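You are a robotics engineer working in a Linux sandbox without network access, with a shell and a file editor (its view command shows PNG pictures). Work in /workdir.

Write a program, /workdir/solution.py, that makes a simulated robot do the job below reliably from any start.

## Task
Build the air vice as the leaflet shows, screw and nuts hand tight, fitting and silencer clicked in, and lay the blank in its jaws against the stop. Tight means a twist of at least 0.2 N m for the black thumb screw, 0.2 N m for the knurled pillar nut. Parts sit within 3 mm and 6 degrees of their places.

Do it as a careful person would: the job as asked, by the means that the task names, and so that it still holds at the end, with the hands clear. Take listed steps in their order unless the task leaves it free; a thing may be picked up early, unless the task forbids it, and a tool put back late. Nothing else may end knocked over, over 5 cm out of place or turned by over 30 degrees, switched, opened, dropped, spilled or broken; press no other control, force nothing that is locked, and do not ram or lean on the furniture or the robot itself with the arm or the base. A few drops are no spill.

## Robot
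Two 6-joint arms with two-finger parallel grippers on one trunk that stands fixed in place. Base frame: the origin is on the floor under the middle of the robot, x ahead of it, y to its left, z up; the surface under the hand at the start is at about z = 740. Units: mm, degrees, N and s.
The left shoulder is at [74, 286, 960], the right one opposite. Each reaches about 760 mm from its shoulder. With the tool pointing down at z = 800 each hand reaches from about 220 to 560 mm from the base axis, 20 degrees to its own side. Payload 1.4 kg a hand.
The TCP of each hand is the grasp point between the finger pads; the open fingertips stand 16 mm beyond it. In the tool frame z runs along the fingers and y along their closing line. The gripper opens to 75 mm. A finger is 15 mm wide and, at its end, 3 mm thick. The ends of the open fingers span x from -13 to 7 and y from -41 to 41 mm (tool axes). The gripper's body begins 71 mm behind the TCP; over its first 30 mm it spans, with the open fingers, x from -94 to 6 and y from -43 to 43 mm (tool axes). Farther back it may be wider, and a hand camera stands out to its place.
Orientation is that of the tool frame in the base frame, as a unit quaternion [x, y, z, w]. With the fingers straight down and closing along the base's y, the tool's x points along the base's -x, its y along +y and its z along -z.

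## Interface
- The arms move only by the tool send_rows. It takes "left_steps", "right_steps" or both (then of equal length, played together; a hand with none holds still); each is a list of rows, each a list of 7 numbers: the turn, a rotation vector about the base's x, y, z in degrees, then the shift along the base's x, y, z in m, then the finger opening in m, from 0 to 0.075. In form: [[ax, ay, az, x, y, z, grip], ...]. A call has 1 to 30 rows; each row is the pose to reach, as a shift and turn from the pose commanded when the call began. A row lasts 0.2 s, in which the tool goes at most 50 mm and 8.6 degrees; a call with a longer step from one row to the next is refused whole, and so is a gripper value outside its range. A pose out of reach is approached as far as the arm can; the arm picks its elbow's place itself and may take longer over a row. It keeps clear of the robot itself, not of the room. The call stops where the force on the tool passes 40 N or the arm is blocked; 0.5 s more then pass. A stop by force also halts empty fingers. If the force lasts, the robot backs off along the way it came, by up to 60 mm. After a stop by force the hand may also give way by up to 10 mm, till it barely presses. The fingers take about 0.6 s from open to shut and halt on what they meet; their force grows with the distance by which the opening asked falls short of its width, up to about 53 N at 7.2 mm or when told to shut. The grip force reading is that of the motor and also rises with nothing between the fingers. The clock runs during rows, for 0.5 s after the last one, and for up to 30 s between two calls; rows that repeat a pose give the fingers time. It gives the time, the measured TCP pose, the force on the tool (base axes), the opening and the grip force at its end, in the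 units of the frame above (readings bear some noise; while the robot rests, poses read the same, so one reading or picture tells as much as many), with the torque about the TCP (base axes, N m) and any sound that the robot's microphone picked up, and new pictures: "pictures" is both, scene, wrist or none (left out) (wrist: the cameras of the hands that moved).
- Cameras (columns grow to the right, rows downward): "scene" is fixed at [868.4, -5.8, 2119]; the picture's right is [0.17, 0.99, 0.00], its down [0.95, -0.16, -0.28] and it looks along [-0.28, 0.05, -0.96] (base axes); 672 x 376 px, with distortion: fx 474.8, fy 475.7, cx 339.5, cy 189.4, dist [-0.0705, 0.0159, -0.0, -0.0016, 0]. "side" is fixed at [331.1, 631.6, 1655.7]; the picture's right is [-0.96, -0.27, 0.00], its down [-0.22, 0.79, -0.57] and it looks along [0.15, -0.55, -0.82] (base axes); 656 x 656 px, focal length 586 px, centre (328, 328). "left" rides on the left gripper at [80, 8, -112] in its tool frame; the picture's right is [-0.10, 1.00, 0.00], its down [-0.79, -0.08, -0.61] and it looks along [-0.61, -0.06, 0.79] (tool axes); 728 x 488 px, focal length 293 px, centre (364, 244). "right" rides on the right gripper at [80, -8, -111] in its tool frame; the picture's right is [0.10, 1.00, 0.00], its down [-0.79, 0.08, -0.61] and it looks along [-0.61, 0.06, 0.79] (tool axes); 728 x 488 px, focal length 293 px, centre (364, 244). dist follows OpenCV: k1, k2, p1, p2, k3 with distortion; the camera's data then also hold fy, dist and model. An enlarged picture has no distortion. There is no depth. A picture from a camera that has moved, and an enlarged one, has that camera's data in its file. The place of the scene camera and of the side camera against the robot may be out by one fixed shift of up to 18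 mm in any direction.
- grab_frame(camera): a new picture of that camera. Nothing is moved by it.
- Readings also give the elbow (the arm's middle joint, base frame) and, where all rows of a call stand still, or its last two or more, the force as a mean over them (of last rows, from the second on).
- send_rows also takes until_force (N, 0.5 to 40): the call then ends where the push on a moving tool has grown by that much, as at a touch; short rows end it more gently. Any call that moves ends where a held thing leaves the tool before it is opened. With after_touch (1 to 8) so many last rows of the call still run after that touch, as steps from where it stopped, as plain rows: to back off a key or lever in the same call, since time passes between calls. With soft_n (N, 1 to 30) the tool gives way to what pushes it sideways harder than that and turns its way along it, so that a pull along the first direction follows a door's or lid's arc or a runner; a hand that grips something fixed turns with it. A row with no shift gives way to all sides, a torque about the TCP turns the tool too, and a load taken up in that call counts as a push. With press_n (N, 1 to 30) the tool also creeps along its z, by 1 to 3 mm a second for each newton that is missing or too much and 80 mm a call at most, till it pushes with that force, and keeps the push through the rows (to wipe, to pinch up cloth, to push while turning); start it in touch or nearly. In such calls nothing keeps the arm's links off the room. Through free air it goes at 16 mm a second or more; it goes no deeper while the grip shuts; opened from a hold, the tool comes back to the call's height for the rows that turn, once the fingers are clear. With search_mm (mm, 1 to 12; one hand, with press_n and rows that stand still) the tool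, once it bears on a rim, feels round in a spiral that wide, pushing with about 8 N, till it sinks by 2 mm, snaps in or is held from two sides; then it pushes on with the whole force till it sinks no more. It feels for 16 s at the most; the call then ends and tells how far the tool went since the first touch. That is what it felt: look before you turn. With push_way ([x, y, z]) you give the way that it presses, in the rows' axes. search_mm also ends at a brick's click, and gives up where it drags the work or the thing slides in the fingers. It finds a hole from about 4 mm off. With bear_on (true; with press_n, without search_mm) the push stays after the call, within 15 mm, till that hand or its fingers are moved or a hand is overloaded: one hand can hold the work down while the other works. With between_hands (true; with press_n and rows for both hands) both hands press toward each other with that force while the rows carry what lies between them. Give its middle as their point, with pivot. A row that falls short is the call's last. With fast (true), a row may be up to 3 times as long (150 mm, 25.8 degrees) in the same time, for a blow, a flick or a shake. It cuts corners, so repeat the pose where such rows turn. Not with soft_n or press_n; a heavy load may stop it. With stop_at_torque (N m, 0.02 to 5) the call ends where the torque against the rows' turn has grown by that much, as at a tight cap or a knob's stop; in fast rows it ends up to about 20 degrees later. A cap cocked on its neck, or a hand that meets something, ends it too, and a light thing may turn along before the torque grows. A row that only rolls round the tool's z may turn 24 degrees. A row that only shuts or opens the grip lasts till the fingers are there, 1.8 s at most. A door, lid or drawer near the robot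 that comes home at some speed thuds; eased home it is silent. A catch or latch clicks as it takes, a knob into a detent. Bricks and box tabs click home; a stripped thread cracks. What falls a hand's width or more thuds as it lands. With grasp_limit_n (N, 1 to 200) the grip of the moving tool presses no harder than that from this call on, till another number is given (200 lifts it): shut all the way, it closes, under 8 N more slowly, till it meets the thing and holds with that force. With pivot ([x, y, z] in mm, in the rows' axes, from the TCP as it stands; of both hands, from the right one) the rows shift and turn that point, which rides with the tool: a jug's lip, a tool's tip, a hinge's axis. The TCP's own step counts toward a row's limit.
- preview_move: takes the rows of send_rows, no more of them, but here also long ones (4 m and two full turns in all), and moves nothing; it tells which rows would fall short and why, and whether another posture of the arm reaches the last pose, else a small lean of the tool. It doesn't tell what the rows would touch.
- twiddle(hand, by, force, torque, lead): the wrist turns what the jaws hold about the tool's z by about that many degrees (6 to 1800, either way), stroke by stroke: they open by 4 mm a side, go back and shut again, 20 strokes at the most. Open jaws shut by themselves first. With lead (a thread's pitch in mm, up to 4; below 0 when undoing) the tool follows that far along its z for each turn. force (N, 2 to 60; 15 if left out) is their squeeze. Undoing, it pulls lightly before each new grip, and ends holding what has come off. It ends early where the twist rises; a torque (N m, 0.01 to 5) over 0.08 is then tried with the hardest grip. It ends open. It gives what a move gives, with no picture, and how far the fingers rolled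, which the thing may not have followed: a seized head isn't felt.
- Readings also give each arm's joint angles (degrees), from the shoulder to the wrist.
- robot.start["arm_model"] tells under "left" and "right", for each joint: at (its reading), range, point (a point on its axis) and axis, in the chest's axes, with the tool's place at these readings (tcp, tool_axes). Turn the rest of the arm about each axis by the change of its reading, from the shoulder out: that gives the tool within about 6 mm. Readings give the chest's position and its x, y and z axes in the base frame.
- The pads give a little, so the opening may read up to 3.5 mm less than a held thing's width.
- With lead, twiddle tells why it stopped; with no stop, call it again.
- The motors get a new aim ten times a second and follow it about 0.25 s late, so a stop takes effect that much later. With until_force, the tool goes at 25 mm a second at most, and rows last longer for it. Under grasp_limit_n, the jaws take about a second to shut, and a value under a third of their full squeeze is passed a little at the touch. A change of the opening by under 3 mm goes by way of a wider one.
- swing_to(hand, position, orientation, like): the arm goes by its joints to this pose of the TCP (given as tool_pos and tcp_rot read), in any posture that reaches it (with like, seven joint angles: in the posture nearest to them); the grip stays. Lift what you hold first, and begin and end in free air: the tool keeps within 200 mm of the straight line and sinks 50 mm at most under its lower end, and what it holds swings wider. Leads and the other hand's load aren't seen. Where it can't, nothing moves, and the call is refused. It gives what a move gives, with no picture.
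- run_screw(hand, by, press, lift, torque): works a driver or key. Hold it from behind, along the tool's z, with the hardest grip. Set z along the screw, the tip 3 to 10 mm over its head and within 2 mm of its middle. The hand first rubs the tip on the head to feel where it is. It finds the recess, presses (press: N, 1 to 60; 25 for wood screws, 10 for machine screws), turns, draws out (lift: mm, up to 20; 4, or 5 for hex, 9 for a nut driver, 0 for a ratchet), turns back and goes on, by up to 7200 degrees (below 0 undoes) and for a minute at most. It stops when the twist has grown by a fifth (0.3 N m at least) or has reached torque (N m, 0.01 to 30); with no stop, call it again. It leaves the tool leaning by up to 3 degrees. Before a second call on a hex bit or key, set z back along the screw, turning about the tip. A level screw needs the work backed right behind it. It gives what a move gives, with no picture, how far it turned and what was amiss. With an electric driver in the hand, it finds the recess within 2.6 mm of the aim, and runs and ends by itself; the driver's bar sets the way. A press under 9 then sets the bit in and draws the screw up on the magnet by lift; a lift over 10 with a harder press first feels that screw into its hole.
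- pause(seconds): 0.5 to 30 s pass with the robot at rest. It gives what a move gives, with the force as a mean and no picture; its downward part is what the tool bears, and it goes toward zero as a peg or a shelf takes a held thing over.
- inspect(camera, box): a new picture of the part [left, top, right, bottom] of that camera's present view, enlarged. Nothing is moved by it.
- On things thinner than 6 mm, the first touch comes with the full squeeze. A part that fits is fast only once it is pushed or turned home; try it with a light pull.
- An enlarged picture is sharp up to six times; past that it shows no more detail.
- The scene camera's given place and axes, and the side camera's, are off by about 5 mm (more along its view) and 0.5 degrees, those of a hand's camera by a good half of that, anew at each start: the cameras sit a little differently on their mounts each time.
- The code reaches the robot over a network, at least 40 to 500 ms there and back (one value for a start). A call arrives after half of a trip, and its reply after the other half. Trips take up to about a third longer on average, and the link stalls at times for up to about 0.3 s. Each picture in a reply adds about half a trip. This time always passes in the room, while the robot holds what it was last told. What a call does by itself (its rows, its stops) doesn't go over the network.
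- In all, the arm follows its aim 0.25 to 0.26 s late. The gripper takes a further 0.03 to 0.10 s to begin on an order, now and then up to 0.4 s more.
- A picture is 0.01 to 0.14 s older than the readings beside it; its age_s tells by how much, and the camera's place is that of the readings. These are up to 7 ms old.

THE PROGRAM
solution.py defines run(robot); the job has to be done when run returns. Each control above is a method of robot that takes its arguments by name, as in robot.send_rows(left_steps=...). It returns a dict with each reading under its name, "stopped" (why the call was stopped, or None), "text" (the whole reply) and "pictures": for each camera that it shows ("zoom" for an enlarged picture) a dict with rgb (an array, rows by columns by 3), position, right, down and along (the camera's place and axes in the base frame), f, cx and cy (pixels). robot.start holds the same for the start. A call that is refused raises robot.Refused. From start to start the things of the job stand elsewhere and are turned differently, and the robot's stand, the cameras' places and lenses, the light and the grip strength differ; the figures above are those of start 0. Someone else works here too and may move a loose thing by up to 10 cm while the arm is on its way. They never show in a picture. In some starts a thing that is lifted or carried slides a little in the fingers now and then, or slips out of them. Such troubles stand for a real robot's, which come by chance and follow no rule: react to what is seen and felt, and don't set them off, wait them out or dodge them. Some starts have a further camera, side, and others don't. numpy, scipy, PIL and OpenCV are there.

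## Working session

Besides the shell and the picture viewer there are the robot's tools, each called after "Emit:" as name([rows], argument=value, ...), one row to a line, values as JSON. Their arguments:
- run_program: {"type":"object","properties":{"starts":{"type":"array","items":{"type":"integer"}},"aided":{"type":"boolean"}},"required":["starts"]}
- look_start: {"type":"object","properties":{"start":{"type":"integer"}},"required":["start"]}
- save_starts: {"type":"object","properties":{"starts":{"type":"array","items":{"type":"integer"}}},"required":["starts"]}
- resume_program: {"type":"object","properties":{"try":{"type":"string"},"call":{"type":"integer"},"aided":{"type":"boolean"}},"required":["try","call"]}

Start 0 reads:
time_s: 0.0
left_tool_pos: [263.7, 62.6, 962.4]
left_tcp_rot: [0.005, 1.0, -0.005, -0.001]
left_force: [-0.2, 0.5, -0.2]
left_moment: [-0.01, 0.0, 0.04]
left_opening: 75.1
left_finger_force: 0.0
left_joint angles: [43.6, 15.4, 0.0, 91.1, 73.2, 89.5, 43.0]
left_elbow: [125.1, 238.1, 1215.0]
right_tool_pos: [350.2, -177.5, 960.8]
right_tcp_rot: [-0.004, 1.0, 0.006, -0.002]
right_force: [-0.4, -0.4, -0.9]
right_moment: [0.02, 0.0, -0.04]
right_opening: 75.1
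right_finger_force: 0.0
right_joint angles: [19.8, 18.6, 0.0, 87.3, 74.1, 89.2, 19.3]
right_elbow: [158.1, -264.9, 1210.1]
chest position: [-0.1, -0.0, 959.9]
chest axes: [[1.0, 0.0, 0.0], [0.0, 1.0, 0.0], [0.0, 0.0, 1.0]]
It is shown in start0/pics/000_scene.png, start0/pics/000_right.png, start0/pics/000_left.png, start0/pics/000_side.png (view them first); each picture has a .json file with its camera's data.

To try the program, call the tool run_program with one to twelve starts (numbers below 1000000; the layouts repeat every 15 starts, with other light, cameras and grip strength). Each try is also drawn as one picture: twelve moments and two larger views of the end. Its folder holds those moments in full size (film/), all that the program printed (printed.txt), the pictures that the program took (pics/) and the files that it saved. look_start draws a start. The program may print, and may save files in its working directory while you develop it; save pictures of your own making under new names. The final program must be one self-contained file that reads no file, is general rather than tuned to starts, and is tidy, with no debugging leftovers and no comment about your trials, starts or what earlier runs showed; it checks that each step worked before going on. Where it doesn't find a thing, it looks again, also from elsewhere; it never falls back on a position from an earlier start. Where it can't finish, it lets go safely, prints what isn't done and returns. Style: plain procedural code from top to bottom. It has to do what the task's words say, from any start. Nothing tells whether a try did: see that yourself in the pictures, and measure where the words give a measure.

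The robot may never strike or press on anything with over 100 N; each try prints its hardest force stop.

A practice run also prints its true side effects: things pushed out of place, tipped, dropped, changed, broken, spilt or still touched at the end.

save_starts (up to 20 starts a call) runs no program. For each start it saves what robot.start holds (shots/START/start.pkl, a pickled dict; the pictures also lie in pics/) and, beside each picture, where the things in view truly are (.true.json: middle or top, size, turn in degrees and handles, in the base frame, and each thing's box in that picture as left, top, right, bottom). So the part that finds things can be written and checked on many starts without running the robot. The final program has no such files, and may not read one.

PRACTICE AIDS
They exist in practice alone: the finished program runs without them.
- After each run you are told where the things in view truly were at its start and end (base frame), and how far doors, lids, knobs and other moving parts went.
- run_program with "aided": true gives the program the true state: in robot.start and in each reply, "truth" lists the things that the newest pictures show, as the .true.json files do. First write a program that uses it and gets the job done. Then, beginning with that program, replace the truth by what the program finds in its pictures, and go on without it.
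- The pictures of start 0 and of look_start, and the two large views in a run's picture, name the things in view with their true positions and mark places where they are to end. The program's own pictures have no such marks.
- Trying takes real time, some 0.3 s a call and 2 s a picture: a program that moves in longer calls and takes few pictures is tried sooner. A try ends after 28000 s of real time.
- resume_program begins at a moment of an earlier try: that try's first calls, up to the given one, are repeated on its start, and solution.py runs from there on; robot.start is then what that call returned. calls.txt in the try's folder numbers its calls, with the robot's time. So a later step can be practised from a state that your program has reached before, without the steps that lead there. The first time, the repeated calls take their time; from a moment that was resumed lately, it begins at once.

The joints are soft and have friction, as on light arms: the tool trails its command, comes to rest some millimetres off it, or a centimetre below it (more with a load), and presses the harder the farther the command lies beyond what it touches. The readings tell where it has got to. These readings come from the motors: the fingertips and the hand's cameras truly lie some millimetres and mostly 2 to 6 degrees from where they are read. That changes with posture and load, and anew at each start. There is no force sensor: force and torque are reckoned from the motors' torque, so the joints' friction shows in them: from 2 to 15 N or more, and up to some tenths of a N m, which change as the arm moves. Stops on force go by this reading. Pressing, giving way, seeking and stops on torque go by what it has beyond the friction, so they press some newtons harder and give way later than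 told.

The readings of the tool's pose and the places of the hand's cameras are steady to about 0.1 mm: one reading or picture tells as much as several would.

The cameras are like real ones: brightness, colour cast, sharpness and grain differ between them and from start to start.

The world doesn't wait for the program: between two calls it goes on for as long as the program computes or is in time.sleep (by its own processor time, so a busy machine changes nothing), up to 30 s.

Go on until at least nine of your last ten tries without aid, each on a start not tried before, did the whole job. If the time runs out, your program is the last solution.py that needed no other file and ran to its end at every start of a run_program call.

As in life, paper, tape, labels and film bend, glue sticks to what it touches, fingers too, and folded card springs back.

```bash
cd /workdir; ls -laR . | head -50; nproc; free -g; python3 -V; for f in start0/pics/*.json; do echo $f; cat $f; echo; done
```

```text
.:
total 16
drwxr-xr-x  4 agent agent 4096 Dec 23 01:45 .
drwxr-xr-x 22 root  root  4096 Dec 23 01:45 ..
drwxr-xr-x  2 agent agent 4096 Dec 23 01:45 pics
drwxr-xr-x  3 agent agent 4096 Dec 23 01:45 start0

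./pics:
total 8
drwxr-xr-x 2 agent agent 4096 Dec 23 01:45 .
drwxr-xr-x 4 agent agent 4096 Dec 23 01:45 ..

./start0:
total 12
drwxr-xr-x 3 agent agent 4096 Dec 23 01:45 .
drwxr-xr-x 4 agent agent 4096 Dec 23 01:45 ..
drwxr-xr-x 2 agent agent 4096 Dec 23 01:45 pics

./start0/pics:
total 1876
drwxr-xr-x 2 agent agent   4096 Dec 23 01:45 .
drwxr-xr-x 3 agent agent   4096 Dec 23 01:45 ..
-rw-r--r-- 1 agent agent    195 Jan  1  1970 000_left.json
-rw-r--r-- 1 agent agent 437543 Jan  1  1970 000_left.png
-rw-r--r-- 1 agent agent    195 Jan  1  1970 000_right.json
-rw-r--r-- 1 agent agent 486297 Jan  1  1970 000_right.png
-rw-r--r-- 1 agent agent    268 Jan  1  1970 000_scene.json
-rw-r--r-- 1 agent agent 367082 Jan  1  1970 000_scene.png
-rw-r--r-- 1 agent agent    197 Jan  1  1970 000_side.json
-rw-r--r-- 1 agent agent 601230 Jan  1  1970 000_side.png
2
               total        used        free      shared  buff/cache   available
Mem:               3           0           3           0           0           3
Swap:              0           0           0
Python 3.13.15
start0/pics/000_left.json
{"position": [183.1, 72.7, 1072.3], "right": [0.1059, 0.9943, -0.0103], "down": [0.7873, -0.0775, 0.6117], "along": [0.6075, -0.073, -0.791], "f": 293.1, "cx": 364.0, "cy": 244.0, "age_s": 0.026}
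start0/pics/000_right.json
{"position": [270.8, -187.2, 1072.9], "right": [-0.1087, 0.994, 0.0125], "down": [0.7892, 0.0787, 0.6091], "along": [0.6045, 0.0761, -0.793], "f": 293.1, "cx": 364.0, "cy": 244.0, "age_s": 0.025}
start0/pics/000_scene.json
{"position": [868.4, -5.8, 2119.0], "right": [0.166, 0.9861, 0.0], "down": [0.9458, -0.1592, -0.283], "along": [-0.2791, 0.047, -0.9591], "f": 474.8, "cx": 339.5, "cy": 189.4, "fy": 475.7, "dist": [-0.0705, 0.0159, -0.0, -0.0016, 0], "model": "radial", "age_s": 0.097}
start0/pics/000_side.json
{"position": [331.1, 631.6, 1655.7], "right": [-0.9632, -0.2688, 0.0], "down": [-0.2214, 0.7931, -0.5674], "along": [0.1525, -0.5466, -0.8234], "f": 586.2, "cx": 328.0, "cy": 328.0, "age_s": 0.092}
```

View /workdir/start0/pics/000_scene.png

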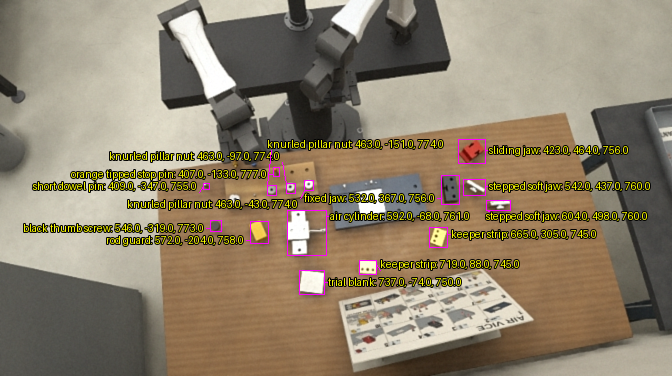

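View /workdir/start0/pics/000_right.png

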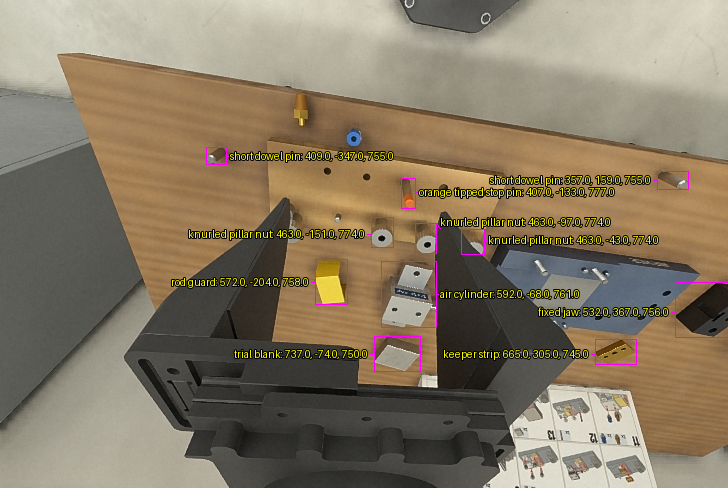

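View /workdir/start0/pics/000_left.png

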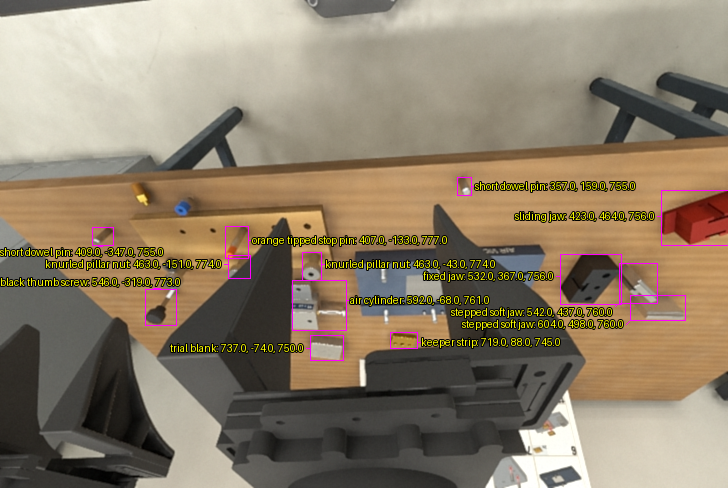

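View /workdir/start0/pics/000_side.png

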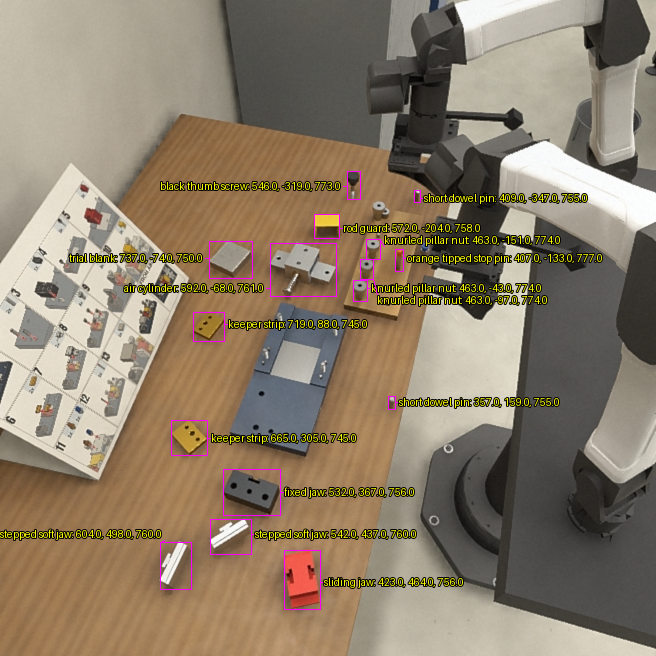

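Emit:
save_starts(starts=[0,1,2,3,4,5,6,7,8,9,10,11,12,13,14])

```text
shots/0: start.pkl, pics/000_scene.true.json, pics/000_right.true.json, pics/000_left.true.json, pics/000_side.true.json
shots/1: start.pkl, pics/000_scene.true.json, pics/000_right.true.json, pics/000_left.true.json, pics/000_side.true.json
shots/2: start.pkl, pics/000_scene.true.json, pics/000_right.true.json, pics/000_left.true.json, pics/000_side.true.json
shots/3: start.pkl, pics/000_scene.true.json, pics/000_right.true.json, pics/000_left.true.json, pics/000_side.true.json
shots/4: start.pkl, pics/000_scene.true.json, pics/000_right.true.json, pics/000_left.true.json, pics/000_side.true.json
shots/5: start.pkl, pics/000_scene.true.json, pics/000_right.true.json, pics/000_left.true.json, pics/000_side.true.json
shots/6: start.pkl, pics/000_scene.true.json, pics/000_right.true.json, pics/000_left.true.json, pics/000_side.true.json
shots/7: start.pkl, pics/000_scene.true.json, pics/000_right.true.json, pics/000_left.true.json, pics/000_side.true.json
shots/8: start.pkl, pics/000_scene.true.json, pics/000_right.true.json, pics/000_left.true.json, pics/000_side.true.json
shots/9: start.pkl, pics/000_scene.true.json, pics/000_right.true.json, pics/000_left.true.json, pics/000_side.true.json
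shots/10: start.pkl, pics/000_scene.true.json, pics/000_right.true.json, pics/000_left.true.json, pics/000_side.true.json
shots/11: start.pkl, pics/000_scene.true.json, pics/000_right.true.json, pics/000_left.true.json, pics/000_side.true.json
shots/12: start.pkl, pics/000_scene.true.json, pics/000_right.true.json, pics/000_left.true.json, pics/000_side.true.json
shots/13: start.pkl, pics/000_scene.true.json, pics/000_right.true.json, pics/000_left.true.json, pics/000_side.true.json
shots/14: start.pkl, pics/000_scene.true.json, pics/000_right.true.json, pics/000_left.true.json, pics/000_side.true.json
```

```bash
cd /workdir; ls -R shots | head -40; cat shots/0/pics/*scene.true.json; pip list 2>/dev/null; which gcc g++ cc
```

```text
shots:
0
1
10
11
12
13
14
2
3
4
5
6
7
8
9

shots/0:
pics
start.pkl

shots/0/pics:
000_left.json
000_left.png
000_left.true.json
000_right.json
000_right.png
000_right.true.json
000_scene.json
000_scene.png
000_scene.true.json
000_side.json
000_side.png
000_side.true.json

shots/1:
pics
start.pkl

shots/1/pics:
{"time_s": 0.0, "things": [{"name": "short dowel pin", "centre": [357.0, 159.0, 755.0], "size": [10.0, 10.0, 30.0], "yaw": -155.0, "tilt": 0, "foot_top_z": [740.0, 770.0]}, {"name": "short dowel pin", "centre": [409.0, -347.0, 755.0], "size": [10.0, 10.0, 30.0], "yaw": -2.0, "tilt": 0, "foot_top_z": [740.0, 770.0], "box": [203, 183, 209, 189]}, {"name": "fixed jaw", "centre": [532.0, 367.0, 756.0], "size": [38.0, 76.0, 32.0], "yaw": -94.0, "tilt": 0, "foot_top_z": [740.0, 772.0], "box": [441, 175, 459, 204]}, {"name": "sliding jaw", "centre": [423.0, 464.0, 756.0], "size": [40.0, 72.0, 32.0], "yaw": 27.0, "tilt": 0, "foot_top_z": [740.0, 772.0], "box": [458, 139, 485, 163]}, {"name": "keeper strip", "centre": [719.0, 88.0, 745.0], "size":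 [48.0, 36.0, 10.0], "yaw": -103.0, "tilt": 0, "foot_top_z": [740.0, 750.0], "box": [359, 260, 376, 274]}, {"name": "stepped soft jaw", "centre": [542.0, 437.0, 760.0], "size": [21.0, 56.0, 40.0], "yaw": 138.0, "tilt": 0, "foot_top_z": [740.0, 780.0], "box": [463, 179, 485, 195]}, {"name": "keeper strip", "centre": [665.0, 305.0, 745.0], "size": [48.0, 36.0, 10.0], "yaw": 150.0, "tilt": 0, "foot_top_z": [740.0, 750.0], "box": [429, 227, 447, 247]}, {"name": "stepped soft jaw", "centre": [604.0, 498.0, 760.0], "size": [21.0, 56.0, 40.0], "yaw": 176.0, "tilt": 0, "foot_top_z": [740.0, 780.0], "box": [486, 200, 510, 210]}, {"name": "air cylinder", "centre": [592.0, -68.0, 761.0], "size": [108.0, 126.0, 42.0], "yaw": -96.0, "tilt": 0, "foot_top_z": [740.0, 782.0], "box": [287, 210, 326, 255]}, {"name": "rod guard", "centre": [572.0, -204.0, 758.0], "size": [33.0, 51.0, 37.0], "yaw": -74.0, "tilt": 0, "foot_top_z": [740.0, 777.0], "box": [250, 221, 268, 243]}, {"name": "orange tipped stop pin", "centre": [407.0, -133.0, 777.0], "size": [10.0, 10.0, 66.0], "yaw": -90.0, "tilt": 0, "foot_top_z": [744.0, 810.0], "box": [273, 167, 279, 176]}, {"name": "trial blank", "centre": [737.0, -74.0, 750.0], "size": [64.0, 56.0, 19.0], "yaw": 75.0, "tilt": 0, "foot_top_z": [740.0, 759.0], "box": [299, 270, 324, 294]}, {"name": "black thumb screw", "centre": [546.0, -319.0, 773.0], "size": [27.0, 27.0, 66.0], "yaw": 86.0, "tilt": 0, "foot_top_z": [740.0, 806.0], "box": [210, 220, 221, 231]}, {"name": "knurled pillar nut", "centre": [463.0, -43.0, 774.0], "size": [26.0, 26.0, 37.0], "yaw": -90.0, "tilt": 0, "foot_top_z": [756.0, 793.0], "box": [304, 180, 313, 190]}, {"name": "knurled pillar nut", "centre": [463.0, -97.0, 774.0], "size": [26.0, 26.0, 37.0], "yaw": -90.0, "tilt": 0, "foot_top_z":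 [756.0, 793.0], "box": [286, 183, 295, 193]}, {"name": "knurled pillar nut", "centre": [463.0, -151.0, 774.0], "size": [26.0, 26.0, 37.0], "yaw": -90.0, "tilt": 0, "foot_top_z": [756.0, 793.0], "box": [267, 185, 276, 195]}]}which: no gcc in (/usr/local/sbin:/usr/local/bin:/usr/sbin:/usr/bin:/sbin:/bin)
which: no g++ in (/usr/local/sbin:/usr/local/bin:/usr/sbin:/usr/bin:/sbin:/bin)
which: no cc in (/usr/local/sbin:/usr/local/bin:/usr/sbin:/usr/bin:/sbin:/bin)
```

```bash
cd /workdir; python3 -c "
import pickle,json,glob
s=pickle.load(open('shots/0/start.pkl','rb'))
for k,v in s.items():
    if k=='pictures':
        for c,p in v.items(): print(c,{a:(b if a!='rgb' else b.shape) for a,b in p.items()})
    else: print(k,v)
import importlib.metadata as m
print([(d.name,d.version) for d in m.distributions()])
for i in range(15):
    d={}
    for f in glob.glob(f'shots/{i}/pics/*.true.json'):
        j=json.load(open(f))
        for t in j['things']: d[(t['name'],tuple(t['centre']))]=t
        ex={k:v for k,v in j.items() if k not in('things','time_s')}
        if ex: print(ex)
    print('---',i)
    if i<4:
      for k in sorted(d):
        t=d[k]; print({a:b for a,b in t.items() if a!='box'})
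"

```

```text
stopped None
text time_s: 0.0
left_tool_pos: [263.7, 62.6, 962.4]
left_tcp_rot: [0.005, 1.0, -0.005, -0.001]
left_force: [-0.2, 0.5, -0.2]
left_moment: [-0.01, 0.0, 0.04]
left_opening: 75.1
left_finger_force: 0.0
left_joint angles: [43.6, 15.4, 0.0, 91.1, 73.2, 89.5, 43.0]
left_elbow: [125.1, 238.1, 1215.0]
right_tool_pos: [350.2, -177.5, 960.8]
right_tcp_rot: [-0.004, 1.0, 0.006, -0.002]
right_force: [-0.4, -0.4, -0.9]
right_moment: [0.02, 0.0, -0.04]
right_opening: 75.1
right_finger_force: 0.0
right_joint angles: [19.8, 18.6, 0.0, 87.3, 74.1, 89.2, 19.3]
right_elbow: [158.1, -264.9, 1210.1]
chest position: [-0.1, -0.0, 959.9]
chest axes: [[1.0, 0.0, 0.0], [0.0, 1.0, 0.0], [0.0, 0.0, 1.0]]
time_s 0.0
left_tool_pos [263.7, 62.6, 962.4]
left_tcp_rot [0.005, 1.0, -0.005, -0.001]
left_force [-0.2, 0.5, -0.2]
left_moment [-0.01, 0.0, 0.04]
left_opening 75.1
left_finger_force 0.0
left_joint angles [43.6, 15.4, 0.0, 91.1, 73.2, 89.5, 43.0]
left_elbow [125.1, 238.1, 1215.0]
right_tool_pos [350.2, -177.5, 960.8]
right_tcp_rot [-0.004, 1.0, 0.006, -0.002]
right_force [-0.4, -0.4, -0.9]
right_moment [0.02, 0.0, -0.04]
right_opening 75.1
right_finger_force 0.0
right_joint angles [19.8, 18.6, 0.0, 87.3, 74.1, 89.2, 19.3]
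right_elbow [158.1, -264.9, 1210.1]
chest position [-0.1, -0.0, 959.9]
chest axes [[1.0, 0.0, 0.0], [0.0, 1.0, 0.0], [0.0, 0.0, 1.0]]
scene {'position': array([ 868.4,   -5.8, 2119. ]), 'right': array([0.166 , 0.9861, 0.    ]), 'down': array([ 0.9458, -0.1592, -0.283 ]), 'along': array([-0.2791,  0.047 , -0.9591]), 'f': 474.8, 'cx': 339.5, 'cy': 189.4, 'fy': 475.7, 'dist': array([-0.0705,  0.0159, -0.    , -0.0016,  0.    ]), 'model': 'radial', 'age_s': 0.097, 'rgb': (376, 672, 3)}
right {'position': array([ 270.8, -187.2, 1072.9]), 'right': array([-0.1087,  0.994 ,  0.0125]), 'down': array([0.7892, 0.0787, 0.6091]), 'along': array([ 0.6045,  0.0761, -0.793 ]), 'f': 293.1, 'cx': 364.0, 'cy': 244.0, 'age_s': 0.025, 'rgb': (488, 728, 3)}
left {'position': array([ 183.1,   72.7, 1072.3]), 'right': array([ 0.1059,  0.9943, -0.0103]), 'down': array([ 0.7873, -0.0775,  0.6117]), 'along': array([ 0.6075, -0.073 , -0.791 ]), 'f': 293.1, 'cx': 364.0, 'cy': 244.0, 'age_s': 0.026, 'rgb': (488, 728, 3)}
side {'position': array([ 331.1,  631.6, 1655.7]), 'right': array([-0.9632, -0.2688,  0.    ]), 'down': array([-0.2214,  0.7931, -0.5674]), 'along': array([ 0.1525, -0.5466, -0.8234]), 'f': 586.2, 'cx': 328.0, 'cy': 328.0, 'age_s': 0.092, 'rgb': (656, 656, 3)}
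arm_model {'left': {'at': [43.61, 15.37, 0.0, 91.09, 73.22, 89.5, 43.01], 'range': [[-148.0, 173.0], [-88.0, 118.0], [0.0, 0.0], [2.0, 175.0], [-88.0, 88.0], [2.0, 178.0], [-118.0, 118.0]], 'point': [[60.0, 300.0, -40.9], [74.5, 286.2, 0.0], [74.5, 286.2, 0.0], [125.1, 237.9, 254.6], [307.6, 64.2, 242.7], [336.5, 36.6, 168.9], [307.8, 63.5, 133.4]], 'axis': [[0.0, 0.0, -1.0], [0.6897, 0.7241, 0.0], [0.0, 0.0, 0.0], [0.6897, 0.7241, 0.0], [0.6897, 0.7241, 0.0], [0.7241, -0.6897, 0.0057], [0.0019, 0.0103, 0.9999]], 'slides': [False, False, False, False, False, False, False], 'tcp': [263.6, 62.6, 2.5], 'tool_axes': [[-0.9999, 0.0105, 0.0018], [0.0105, 0.9999, -0.0103], [-0.0019, -0.0103, -0.9999]]}, 'right': {'at': [19.84, 18.6, 0.0, 87.31, 74.14, 89.25, 19.31], 'range': [[-148.0, 173.0], [-88.0, 118.0], [0.0, 0.0], [2.0, 175.0], [-88.0, 88.0], [2.0, 178.0], [-118.0, 118.0]], 'point': [[60.0, -300.0, -40.9], [78.8, -293.2, 0.0], [78.8, -293.2, 0.0], [158.0, -264.6, 250.2], [395.1, -179.1, 240.8], [432.2, -165.7, 166.7], [394.9, -178.7, 131.5]], 'axis': [[0.0, 0.0, 1.0], [-0.3394, 0.9406, 0.0], [0.0, 0.0, 0.0], [-0.3394, 0.9406, 0.0], [-0.3394, 0.9406, 0.0], [-0.9406, -0.3394, 0.0009], [-0.0052, 0.012, -0.9999]], 'slides': [False, False, False, False, False, False, False], 'tcp': [350.2, -177.5, 0.7], 'tool_axes': [[-0.9999, -0.0093, 0.0051], [-0.0092, 0.9999, 0.0121], [-0.0052, 0.012, -0.9999]]}}
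[('opencv-python-headless', '4.12.0.88'), ('PyOpenGL', '3.1.10'), ('scipy', '1.16.1'), ('pillow', '12.3.0'), ('fsspec', '2024.12.0'), ('numpy', '2.3.5'), ('absl-py', '2.2.2'), ('glfw', '2.10.0'), ('mujoco', '3.10.0'), ('etils', '1.12.0'), ('typing_extensions', '4.15.0'), ('importlib_resources', '6.4.4'), ('zipp', '3.21.0')]
--- 0
{'name': 'air cylinder', 'centre': [592.0, -68.0, 761.0], 'size': [108.0, 126.0, 42.0], 'yaw': -96.0, 'tilt': 0, 'foot_top_z': [740.0, 782.0]}
{'name': 'black thumb screw', 'centre': [546.0, -319.0, 773.0], 'size': [27.0, 27.0, 66.0], 'yaw': 86.0, 'tilt': 0, 'foot_top_z': [740.0, 806.0]}
{'name': 'fixed jaw', 'centre': [532.0, 367.0, 756.0], 'size': [38.0, 76.0, 32.0], 'yaw': -94.0, 'tilt': 0, 'foot_top_z': [740.0, 772.0]}
{'name': 'keeper strip', 'centre': [665.0, 305.0, 745.0], 'size': [48.0, 36.0, 10.0], 'yaw': 150.0, 'tilt': 0, 'foot_top_z': [740.0, 750.0]}
{'name': 'keeper strip', 'centre': [719.0, 88.0, 745.0], 'size': [48.0, 36.0, 10.0], 'yaw': -103.0, 'tilt': 0, 'foot_top_z': [740.0, 750.0]}
{'name': 'knurled pillar nut', 'centre': [463.0, -151.0, 774.0], 'size': [26.0, 26.0, 37.0], 'yaw': -90.0, 'tilt': 0, 'foot_top_z': [756.0, 793.0]}
{'name': 'knurled pillar nut', 'centre': [463.0, -97.0, 774.0], 'size': [26.0, 26.0, 37.0], 'yaw': -90.0, 'tilt': 0, 'foot_top_z': [756.0, 793.0]}
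{'name': 'knurled pillar nut', 'centre': [463.0, -43.0, 774.0], 'size': [26.0, 26.0, 37.0], 'yaw': -90.0, 'tilt': 0, 'foot_top_z': [756.0, 793.0]}
{'name': 'orange tipped stop pin', 'centre': [407.0, -133.0, 777.0], 'size': [10.0, 10.0, 66.0], 'yaw': -90.0, 'tilt': 0, 'foot_top_z': [744.0, 810.0]}
{'name': 'rod guard', 'centre': [572.0, -204.0, 758.0], 'size': [33.0, 51.0, 37.0], 'yaw': -74.0, 'tilt': 0, 'foot_top_z': [740.0, 777.0]}
{'name': 'short dowel pin', 'centre': [357.0, 159.0, 755.0], 'size': [10.0, 10.0, 30.0], 'yaw': -155.0, 'tilt': 0, 'foot_top_z': [740.0, 770.0]}
{'name': 'short dowel pin', 'centre': [409.0, -347.0, 755.0], 'size': [10.0, 10.0, 30.0], 'yaw': -2.0, 'tilt': 0, 'foot_top_z': [740.0, 770.0]}
{'name': 'sliding jaw', 'centre': [423.0, 464.0, 756.0], 'size': [40.0, 72.0, 32.0], 'yaw': 27.0, 'tilt': 0, 'foot_top_z': [740.0, 772.0]}
{'name': 'stepped soft jaw', 'centre': [542.0, 437.0, 760.0], 'size': [21.0, 56.0, 40.0], 'yaw': 138.0, 'tilt': 0, 'foot_top_z': [740.0, 780.0]}
{'name': 'stepped soft jaw', 'centre': [604.0, 498.0, 760.0], 'size': [21.0, 56.0, 40.0], 'yaw': 176.0, 'tilt': 0, 'foot_top_z': [740.0, 780.0]}
{'name': 'trial blank', 'centre': [737.0, -74.0, 750.0], 'size': [64.0, 56.0, 19.0], 'yaw': 75.0, 'tilt': 0, 'foot_top_z': [740.0, 759.0]}
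--- 1
{'name': 'air cylinder', 'centre': [722.0, -206.0, 761.0], 'size': [108.0, 126.0, 42.0], 'yaw': 112.0, 'tilt': 0, 'foot_top_z': [740.0, 782.0]}
{'name': 'black thumb screw', 'centre': [585.0, -330.0, 773.0], 'size': [27.0, 27.0, 66.0], 'yaw': -5.0, 'tilt': 0, 'foot_top_z': [740.0, 806.0]}
{'name': 'fixed jaw', 'centre': [460.0, 253.0, 756.0], 'size': [38.0, 76.0, 32.0], 'yaw': -166.0, 'tilt': 0, 'foot_top_z': [740.0, 772.0]}
{'name': 'keeper strip', 'centre': [464.0, 56.0, 745.0], 'size': [48.0, 36.0, 10.0], 'yaw': -110.0, 'tilt': 0, 'foot_top_z': [740.0, 750.0]}
{'name': 'keeper strip', 'centre': [615.0, 229.0, 745.0], 'size': [48.0, 36.0, 10.0], 'yaw': 164.0, 'tilt': 0, 'foot_top_z': [740.0, 750.0]}
{'name': 'knurled pillar nut', 'centre': [481.0, -163.0, 774.0], 'size': [26.0, 26.0, 37.0], 'yaw': -47.0, 'tilt': 0, 'foot_top_z': [756.0, 793.0]}
{'name': 'knurled pillar nut', 'centre': [490.0, -63.0, 758.0], 'size': [26.0, 26.0, 37.0], 'yaw': -64.0, 'tilt': 0, 'foot_top_z': [740.0, 777.0]}
{'name': 'knurled pillar nut', 'centre': [554.0, -189.0, 758.0], 'size': [26.0, 26.0, 37.0], 'yaw': -50.0, 'tilt': 0, 'foot_top_z': [740.0, 777.0]}
{'name': 'orange tipped stop pin', 'centre': [462.0, -246.0, 777.0], 'size': [10.0, 10.0, 66.0], 'yaw': -88.0, 'tilt': 0, 'foot_top_z': [744.0, 810.0]}
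{'name': 'rod guard', 'centre': [528.0, -499.0, 758.0], 'size': [33.0, 51.0, 37.0], 'yaw': 127.0, 'tilt': 0, 'foot_top_z': [740.0, 777.0]}
{'name': 'short dowel pin', 'centre': [428.0, -46.0, 755.0], 'size': [10.0, 10.0, 30.0], 'yaw': -53.0, 'tilt': 0, 'foot_top_z': [740.0, 770.0]}
{'name': 'short dowel pin', 'centre': [607.0, -162.0, 755.0], 'size': [10.0, 10.0, 30.0], 'yaw': 40.0, 'tilt': 0, 'foot_top_z': [740.0, 770.0]}
{'name': 'sliding jaw', 'centre': [495.0, 371.0, 756.0], 'size': [40.0, 72.0, 32.0], 'yaw': -93.0, 'tilt': 0, 'foot_top_z': [740.0, 772.0]}
{'name': 'stepped soft jaw', 'centre': [615.0, 413.0, 760.0], 'size': [21.0, 56.0, 40.0], 'yaw': 36.0, 'tilt': 0, 'foot_top_z': [740.0, 780.0]}
{'name': 'stepped soft jaw', 'centre': [728.0, 303.0, 760.0], 'size': [21.0, 56.0, 40.0], 'yaw': 24.0, 'tilt': 0, 'foot_top_z': [740.0, 780.0]}
{'name': 'trial blank', 'centre': [680.0, -385.0, 750.0], 'size': [64.0, 56.0, 19.0], 'yaw': 62.0, 'tilt': 0, 'foot_top_z': [740.0, 759.0]}
--- 2
{'name': 'air cylinder', 'centre': [435.0, -310.0, 761.0], 'size': [108.0, 126.0, 42.0], 'yaw': -85.0, 'tilt': 0, 'foot_top_z': [740.0, 782.0]}
{'name': 'black thumb screw', 'centre': [290.0, -616.0, 773.0], 'size': [27.0, 27.0, 66.0], 'yaw': 104.0, 'tilt': 0, 'foot_top_z': [740.0, 806.0]}
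{'name': 'fixed jaw', 'centre': [260.0, -12.0, 756.0], 'size': [38.0, 76.0, 32.0], 'yaw': 8.0, 'tilt': 0, 'foot_top_z': [740.0, 772.0]}
{'name': 'keeper strip', 'centre': [300.0, 241.0, 745.0], 'size': [48.0, 36.0, 10.0], 'yaw': 149.0, 'tilt': 0, 'foot_top_z': [740.0, 750.0]}
{'name': 'keeper strip', 'centre': [489.0, 72.0, 745.0], 'size': [48.0, 36.0, 10.0], 'yaw': -6.0, 'tilt': 0, 'foot_top_z': [740.0, 750.0]}
{'name': 'knurled pillar nut', 'centre': [299.0, -297.0, 774.0], 'size': [26.0, 26.0, 37.0], 'yaw': 4.0, 'tilt': 0, 'foot_top_z': [756.0, 793.0]}
{'name': 'knurled pillar nut', 'centre': [300.0, -424.0, 774.0], 'size': [26.0, 26.0, 37.0], 'yaw': 101.0, 'tilt': 0, 'foot_top_z': [756.0, 793.0]}
{'name': 'knurled pillar nut', 'centre': [313.0, -347.0, 774.0], 'size': [26.0, 26.0, 37.0], 'yaw': -90.0, 'tilt': 0, 'foot_top_z': [756.0, 793.0]}
{'name': 'orange tipped stop pin', 'centre': [257.0, -383.0, 777.0], 'size': [10.0, 10.0, 66.0], 'yaw': -90.0, 'tilt': 0, 'foot_top_z': [744.0, 810.0]}
{'name': 'rod guard', 'centre': [547.0, -370.0, 758.0], 'size': [33.0, 51.0, 37.0], 'yaw': -25.0, 'tilt': 0, 'foot_top_z': [740.0, 777.0]}
{'name': 'short dowel pin', 'centre': [401.0, -551.0, 755.0], 'size': [10.0, 10.0, 30.0], 'yaw': 47.0, 'tilt': 0, 'foot_top_z': [740.0, 770.0]}
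{'name': 'short dowel pin', 'centre': [583.0, -138.0, 755.0], 'size': [10.0, 10.0, 30.0], 'yaw': 79.0, 'tilt': 0, 'foot_top_z': [740.0, 770.0]}
{'name': 'sliding jaw', 'centre': [256.0, 146.0, 756.0], 'size': [40.0, 72.0, 32.0], 'yaw': 86.0, 'tilt': 0, 'foot_top_z': [740.0, 772.0]}
{'name': 'stepped soft jaw', 'centre': [342.0, 168.0, 760.0], 'size': [21.0, 56.0, 40.0], 'yaw': -51.0, 'tilt': 0, 'foot_top_z': [740.0, 780.0]}
{'name': 'stepped soft jaw', 'centre': [403.0, 270.0, 760.0], 'size': [21.0, 56.0, 40.0], 'yaw': 177.0, 'tilt': 0, 'foot_top_z': [740.0, 780.0]}
{'name': 'trial blank', 'centre': [566.0, -456.0, 750.0], 'size': [64.0, 56.0, 19.0], 'yaw': -83.0, 'tilt': 0, 'foot_top_z': [740.0, 759.0]}
--- 3
{'name': 'air cylinder', 'centre': [679.0, -104.0, 761.0], 'size': [108.0, 126.0, 42.0], 'yaw': 123.0, 'tilt': 0, 'foot_top_z': [740.0, 782.0]}
{'name': 'black thumb screw', 'centre': [471.0, -296.0, 773.0], 'size': [27.0, 27.0, 66.0], 'yaw': -8.0, 'tilt': 0, 'foot_top_z': [740.0, 806.0]}
{'name': 'fixed jaw', 'centre': [409.0, 358.0, 756.0], 'size': [38.0, 76.0, 32.0], 'yaw': -72.0, 'tilt': 0, 'foot_top_z': [740.0, 772.0]}
{'name': 'keeper strip', 'centre': [595.0, 374.0, 745.0], 'size': [48.0, 36.0, 10.0], 'yaw': -93.0, 'tilt': 0, 'foot_top_z': [740.0, 750.0]}
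{'name': 'keeper strip', 'centre': [748.0, 539.0, 745.0], 'size': [48.0, 36.0, 10.0], 'yaw': -7.0, 'tilt': 0, 'foot_top_z': [740.0, 750.0]}
{'name': 'knurled pillar nut', 'centre': [471.0, -96.0, 774.0], 'size': [26.0, 26.0, 37.0], 'yaw': -88.0, 'tilt': 0, 'foot_top_z': [756.0, 793.0]}
{'name': 'knurled pillar nut', 'centre': [472.0, -150.0, 774.0], 'size': [26.0, 26.0, 37.0], 'yaw': -88.0, 'tilt': 0, 'foot_top_z': [756.0, 793.0]}
{'name': 'knurled pillar nut', 'centre': [485.0, -40.0, 774.0], 'size': [26.0, 26.0, 37.0], 'yaw': 21.0, 'tilt': 0, 'foot_top_z': [756.0, 793.0]}
{'name': 'orange tipped stop pin', 'centre': [416.0, -133.0, 777.0], 'size': [10.0, 10.0, 66.0], 'yaw': -88.0, 'tilt': 0, 'foot_top_z': [744.0, 810.0]}
{'name': 'rod guard', 'centre': [544.0, -127.0, 758.0], 'size': [33.0, 51.0, 37.0], 'yaw': -93.0, 'tilt': 0, 'foot_top_z': [740.0, 777.0]}
{'name': 'short dowel pin', 'centre': [354.0, -37.0, 755.0], 'size': [10.0, 10.0, 30.0], 'yaw': 116.0, 'tilt': 0, 'foot_top_z': [740.0, 770.0]}
{'name': 'short dowel pin', 'centre': [532.0, -175.0, 755.0], 'size': [10.0, 10.0, 30.0], 'yaw': -56.0, 'tilt': 0, 'foot_top_z': [740.0, 770.0]}
{'name': 'sliding jaw', 'centre': [447.0, 444.0, 756.0], 'size': [40.0, 72.0, 32.0], 'yaw': 93.0, 'tilt': 0, 'foot_top_z': [740.0, 772.0]}
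{'name': 'stepped soft jaw', 'centre': [576.0, 478.0, 760.0], 'size': [21.0, 56.0, 40.0], 'yaw': -55.0, 'tilt': 0, 'foot_top_z': [740.0, 780.0]}
{'name': 'stepped soft jaw', 'centre': [669.0, 547.0, 760.0], 'size': [21.0, 56.0, 40.0], 'yaw': 45.0, 'tilt': 0, 'foot_top_z': [740.0, 780.0]}
{'name': 'trial blank', 'centre': [710.0, -254.0, 750.0], 'size': [64.0, 56.0, 19.0], 'yaw': 98.0, 'tilt': 0, 'foot_top_z': [740.0, 759.0]}
--- 4
--- 5
--- 6
--- 7
--- 8
--- 9
--- 10
--- 11
--- 12
--- 13
--- 14
```

```bash
cd /workdir; mkdir -p v; python3 -c "
from PIL import Image
import os
W=Image.new('RGB',(672*3,376*5))
for i in range(15):
    im=Image.open(f'shots/{i}/pics/000_scene.png'); print(im.size, Image.open(f'shots/{i}/pics/000_left.png').size, os.path.exists(f'shots/{i}/pics/000_side.png'))
    W.paste(im,(672*(i%3),376*(i//3)))
W.save('v/scenes.png')
"

```

```text
(672, 376) (728, 488) True
(672, 376) (728, 488) True
(672, 376) (728, 488) True
(672, 376) (728, 488) True
(672, 376) (728, 488) True
(672, 376) (728, 488) True
(672, 376) (728, 488) True
(672, 376) (728, 488) True
(672, 376) (728, 488) True
(672, 376) (728, 488) True
(672, 376) (728, 488) True
(672, 376) (728, 488) True
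(672, 376) (728, 488) True
(672, 376) (728, 488) True
(672, 376) (728, 488) True
```

View /workdir/v/scenes.png

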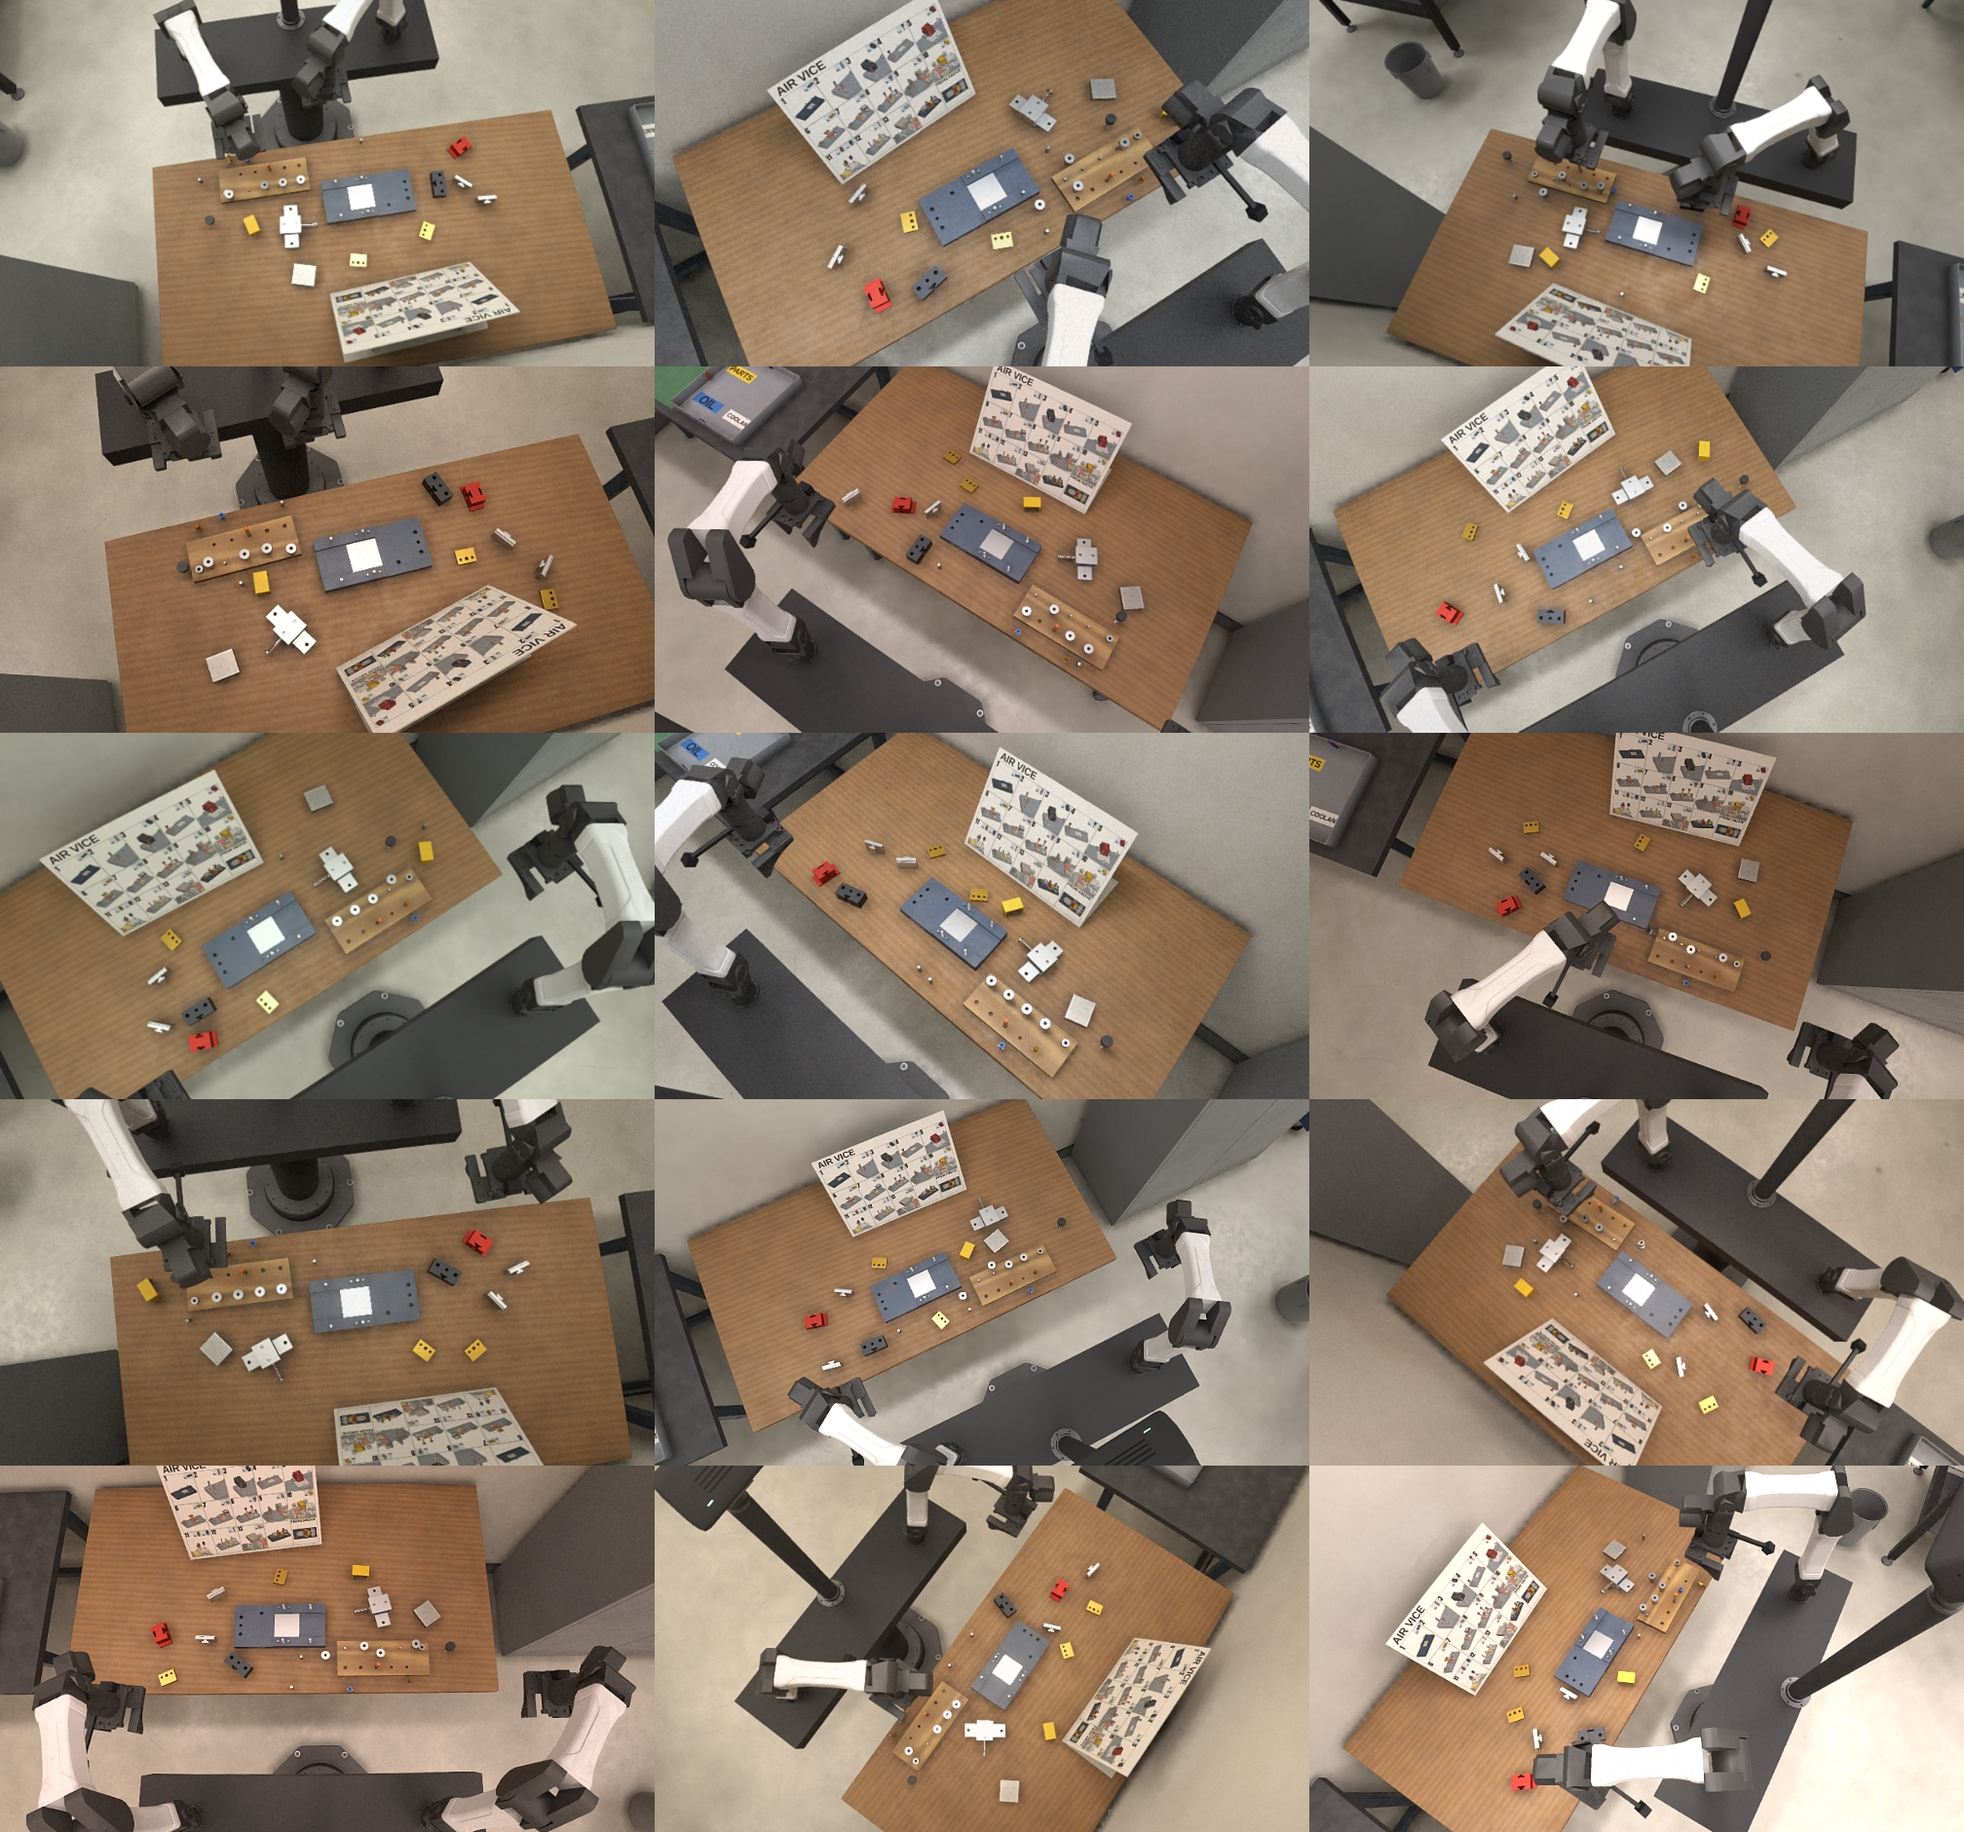

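```bash
cd /workdir; cat > solution.py <<'E'
import numpy as np
def run(robot):
    r=robot.inspect(camera='scene',box=[110,0,340,195])
    print(r['text']); print({k:(v.shape if k=='rgb' else v) for k,v in r['pictures']['zoom'].items()})
    for x in (115,190,235):
        for y in (0,60,120):
            r=robot.inspect(camera='scene',box=[x,y,x+100,y+75])
            print({k:(v.shape if k=='rgb' else v) for k,v in r['pictures']['zoom'].items()})
E
python3 -c "
from PIL import Image
import os
W=Image.new('RGB',(400*5,400*3))
for i in range(15):
    im=Image.open(f'shots/{i}/pics/000_side.png').resize((400,400))
    W.paste(im,(400*(i%5),400*(i//5)))
W.save('v/sides.png')
"
```

```text
(no output)
```

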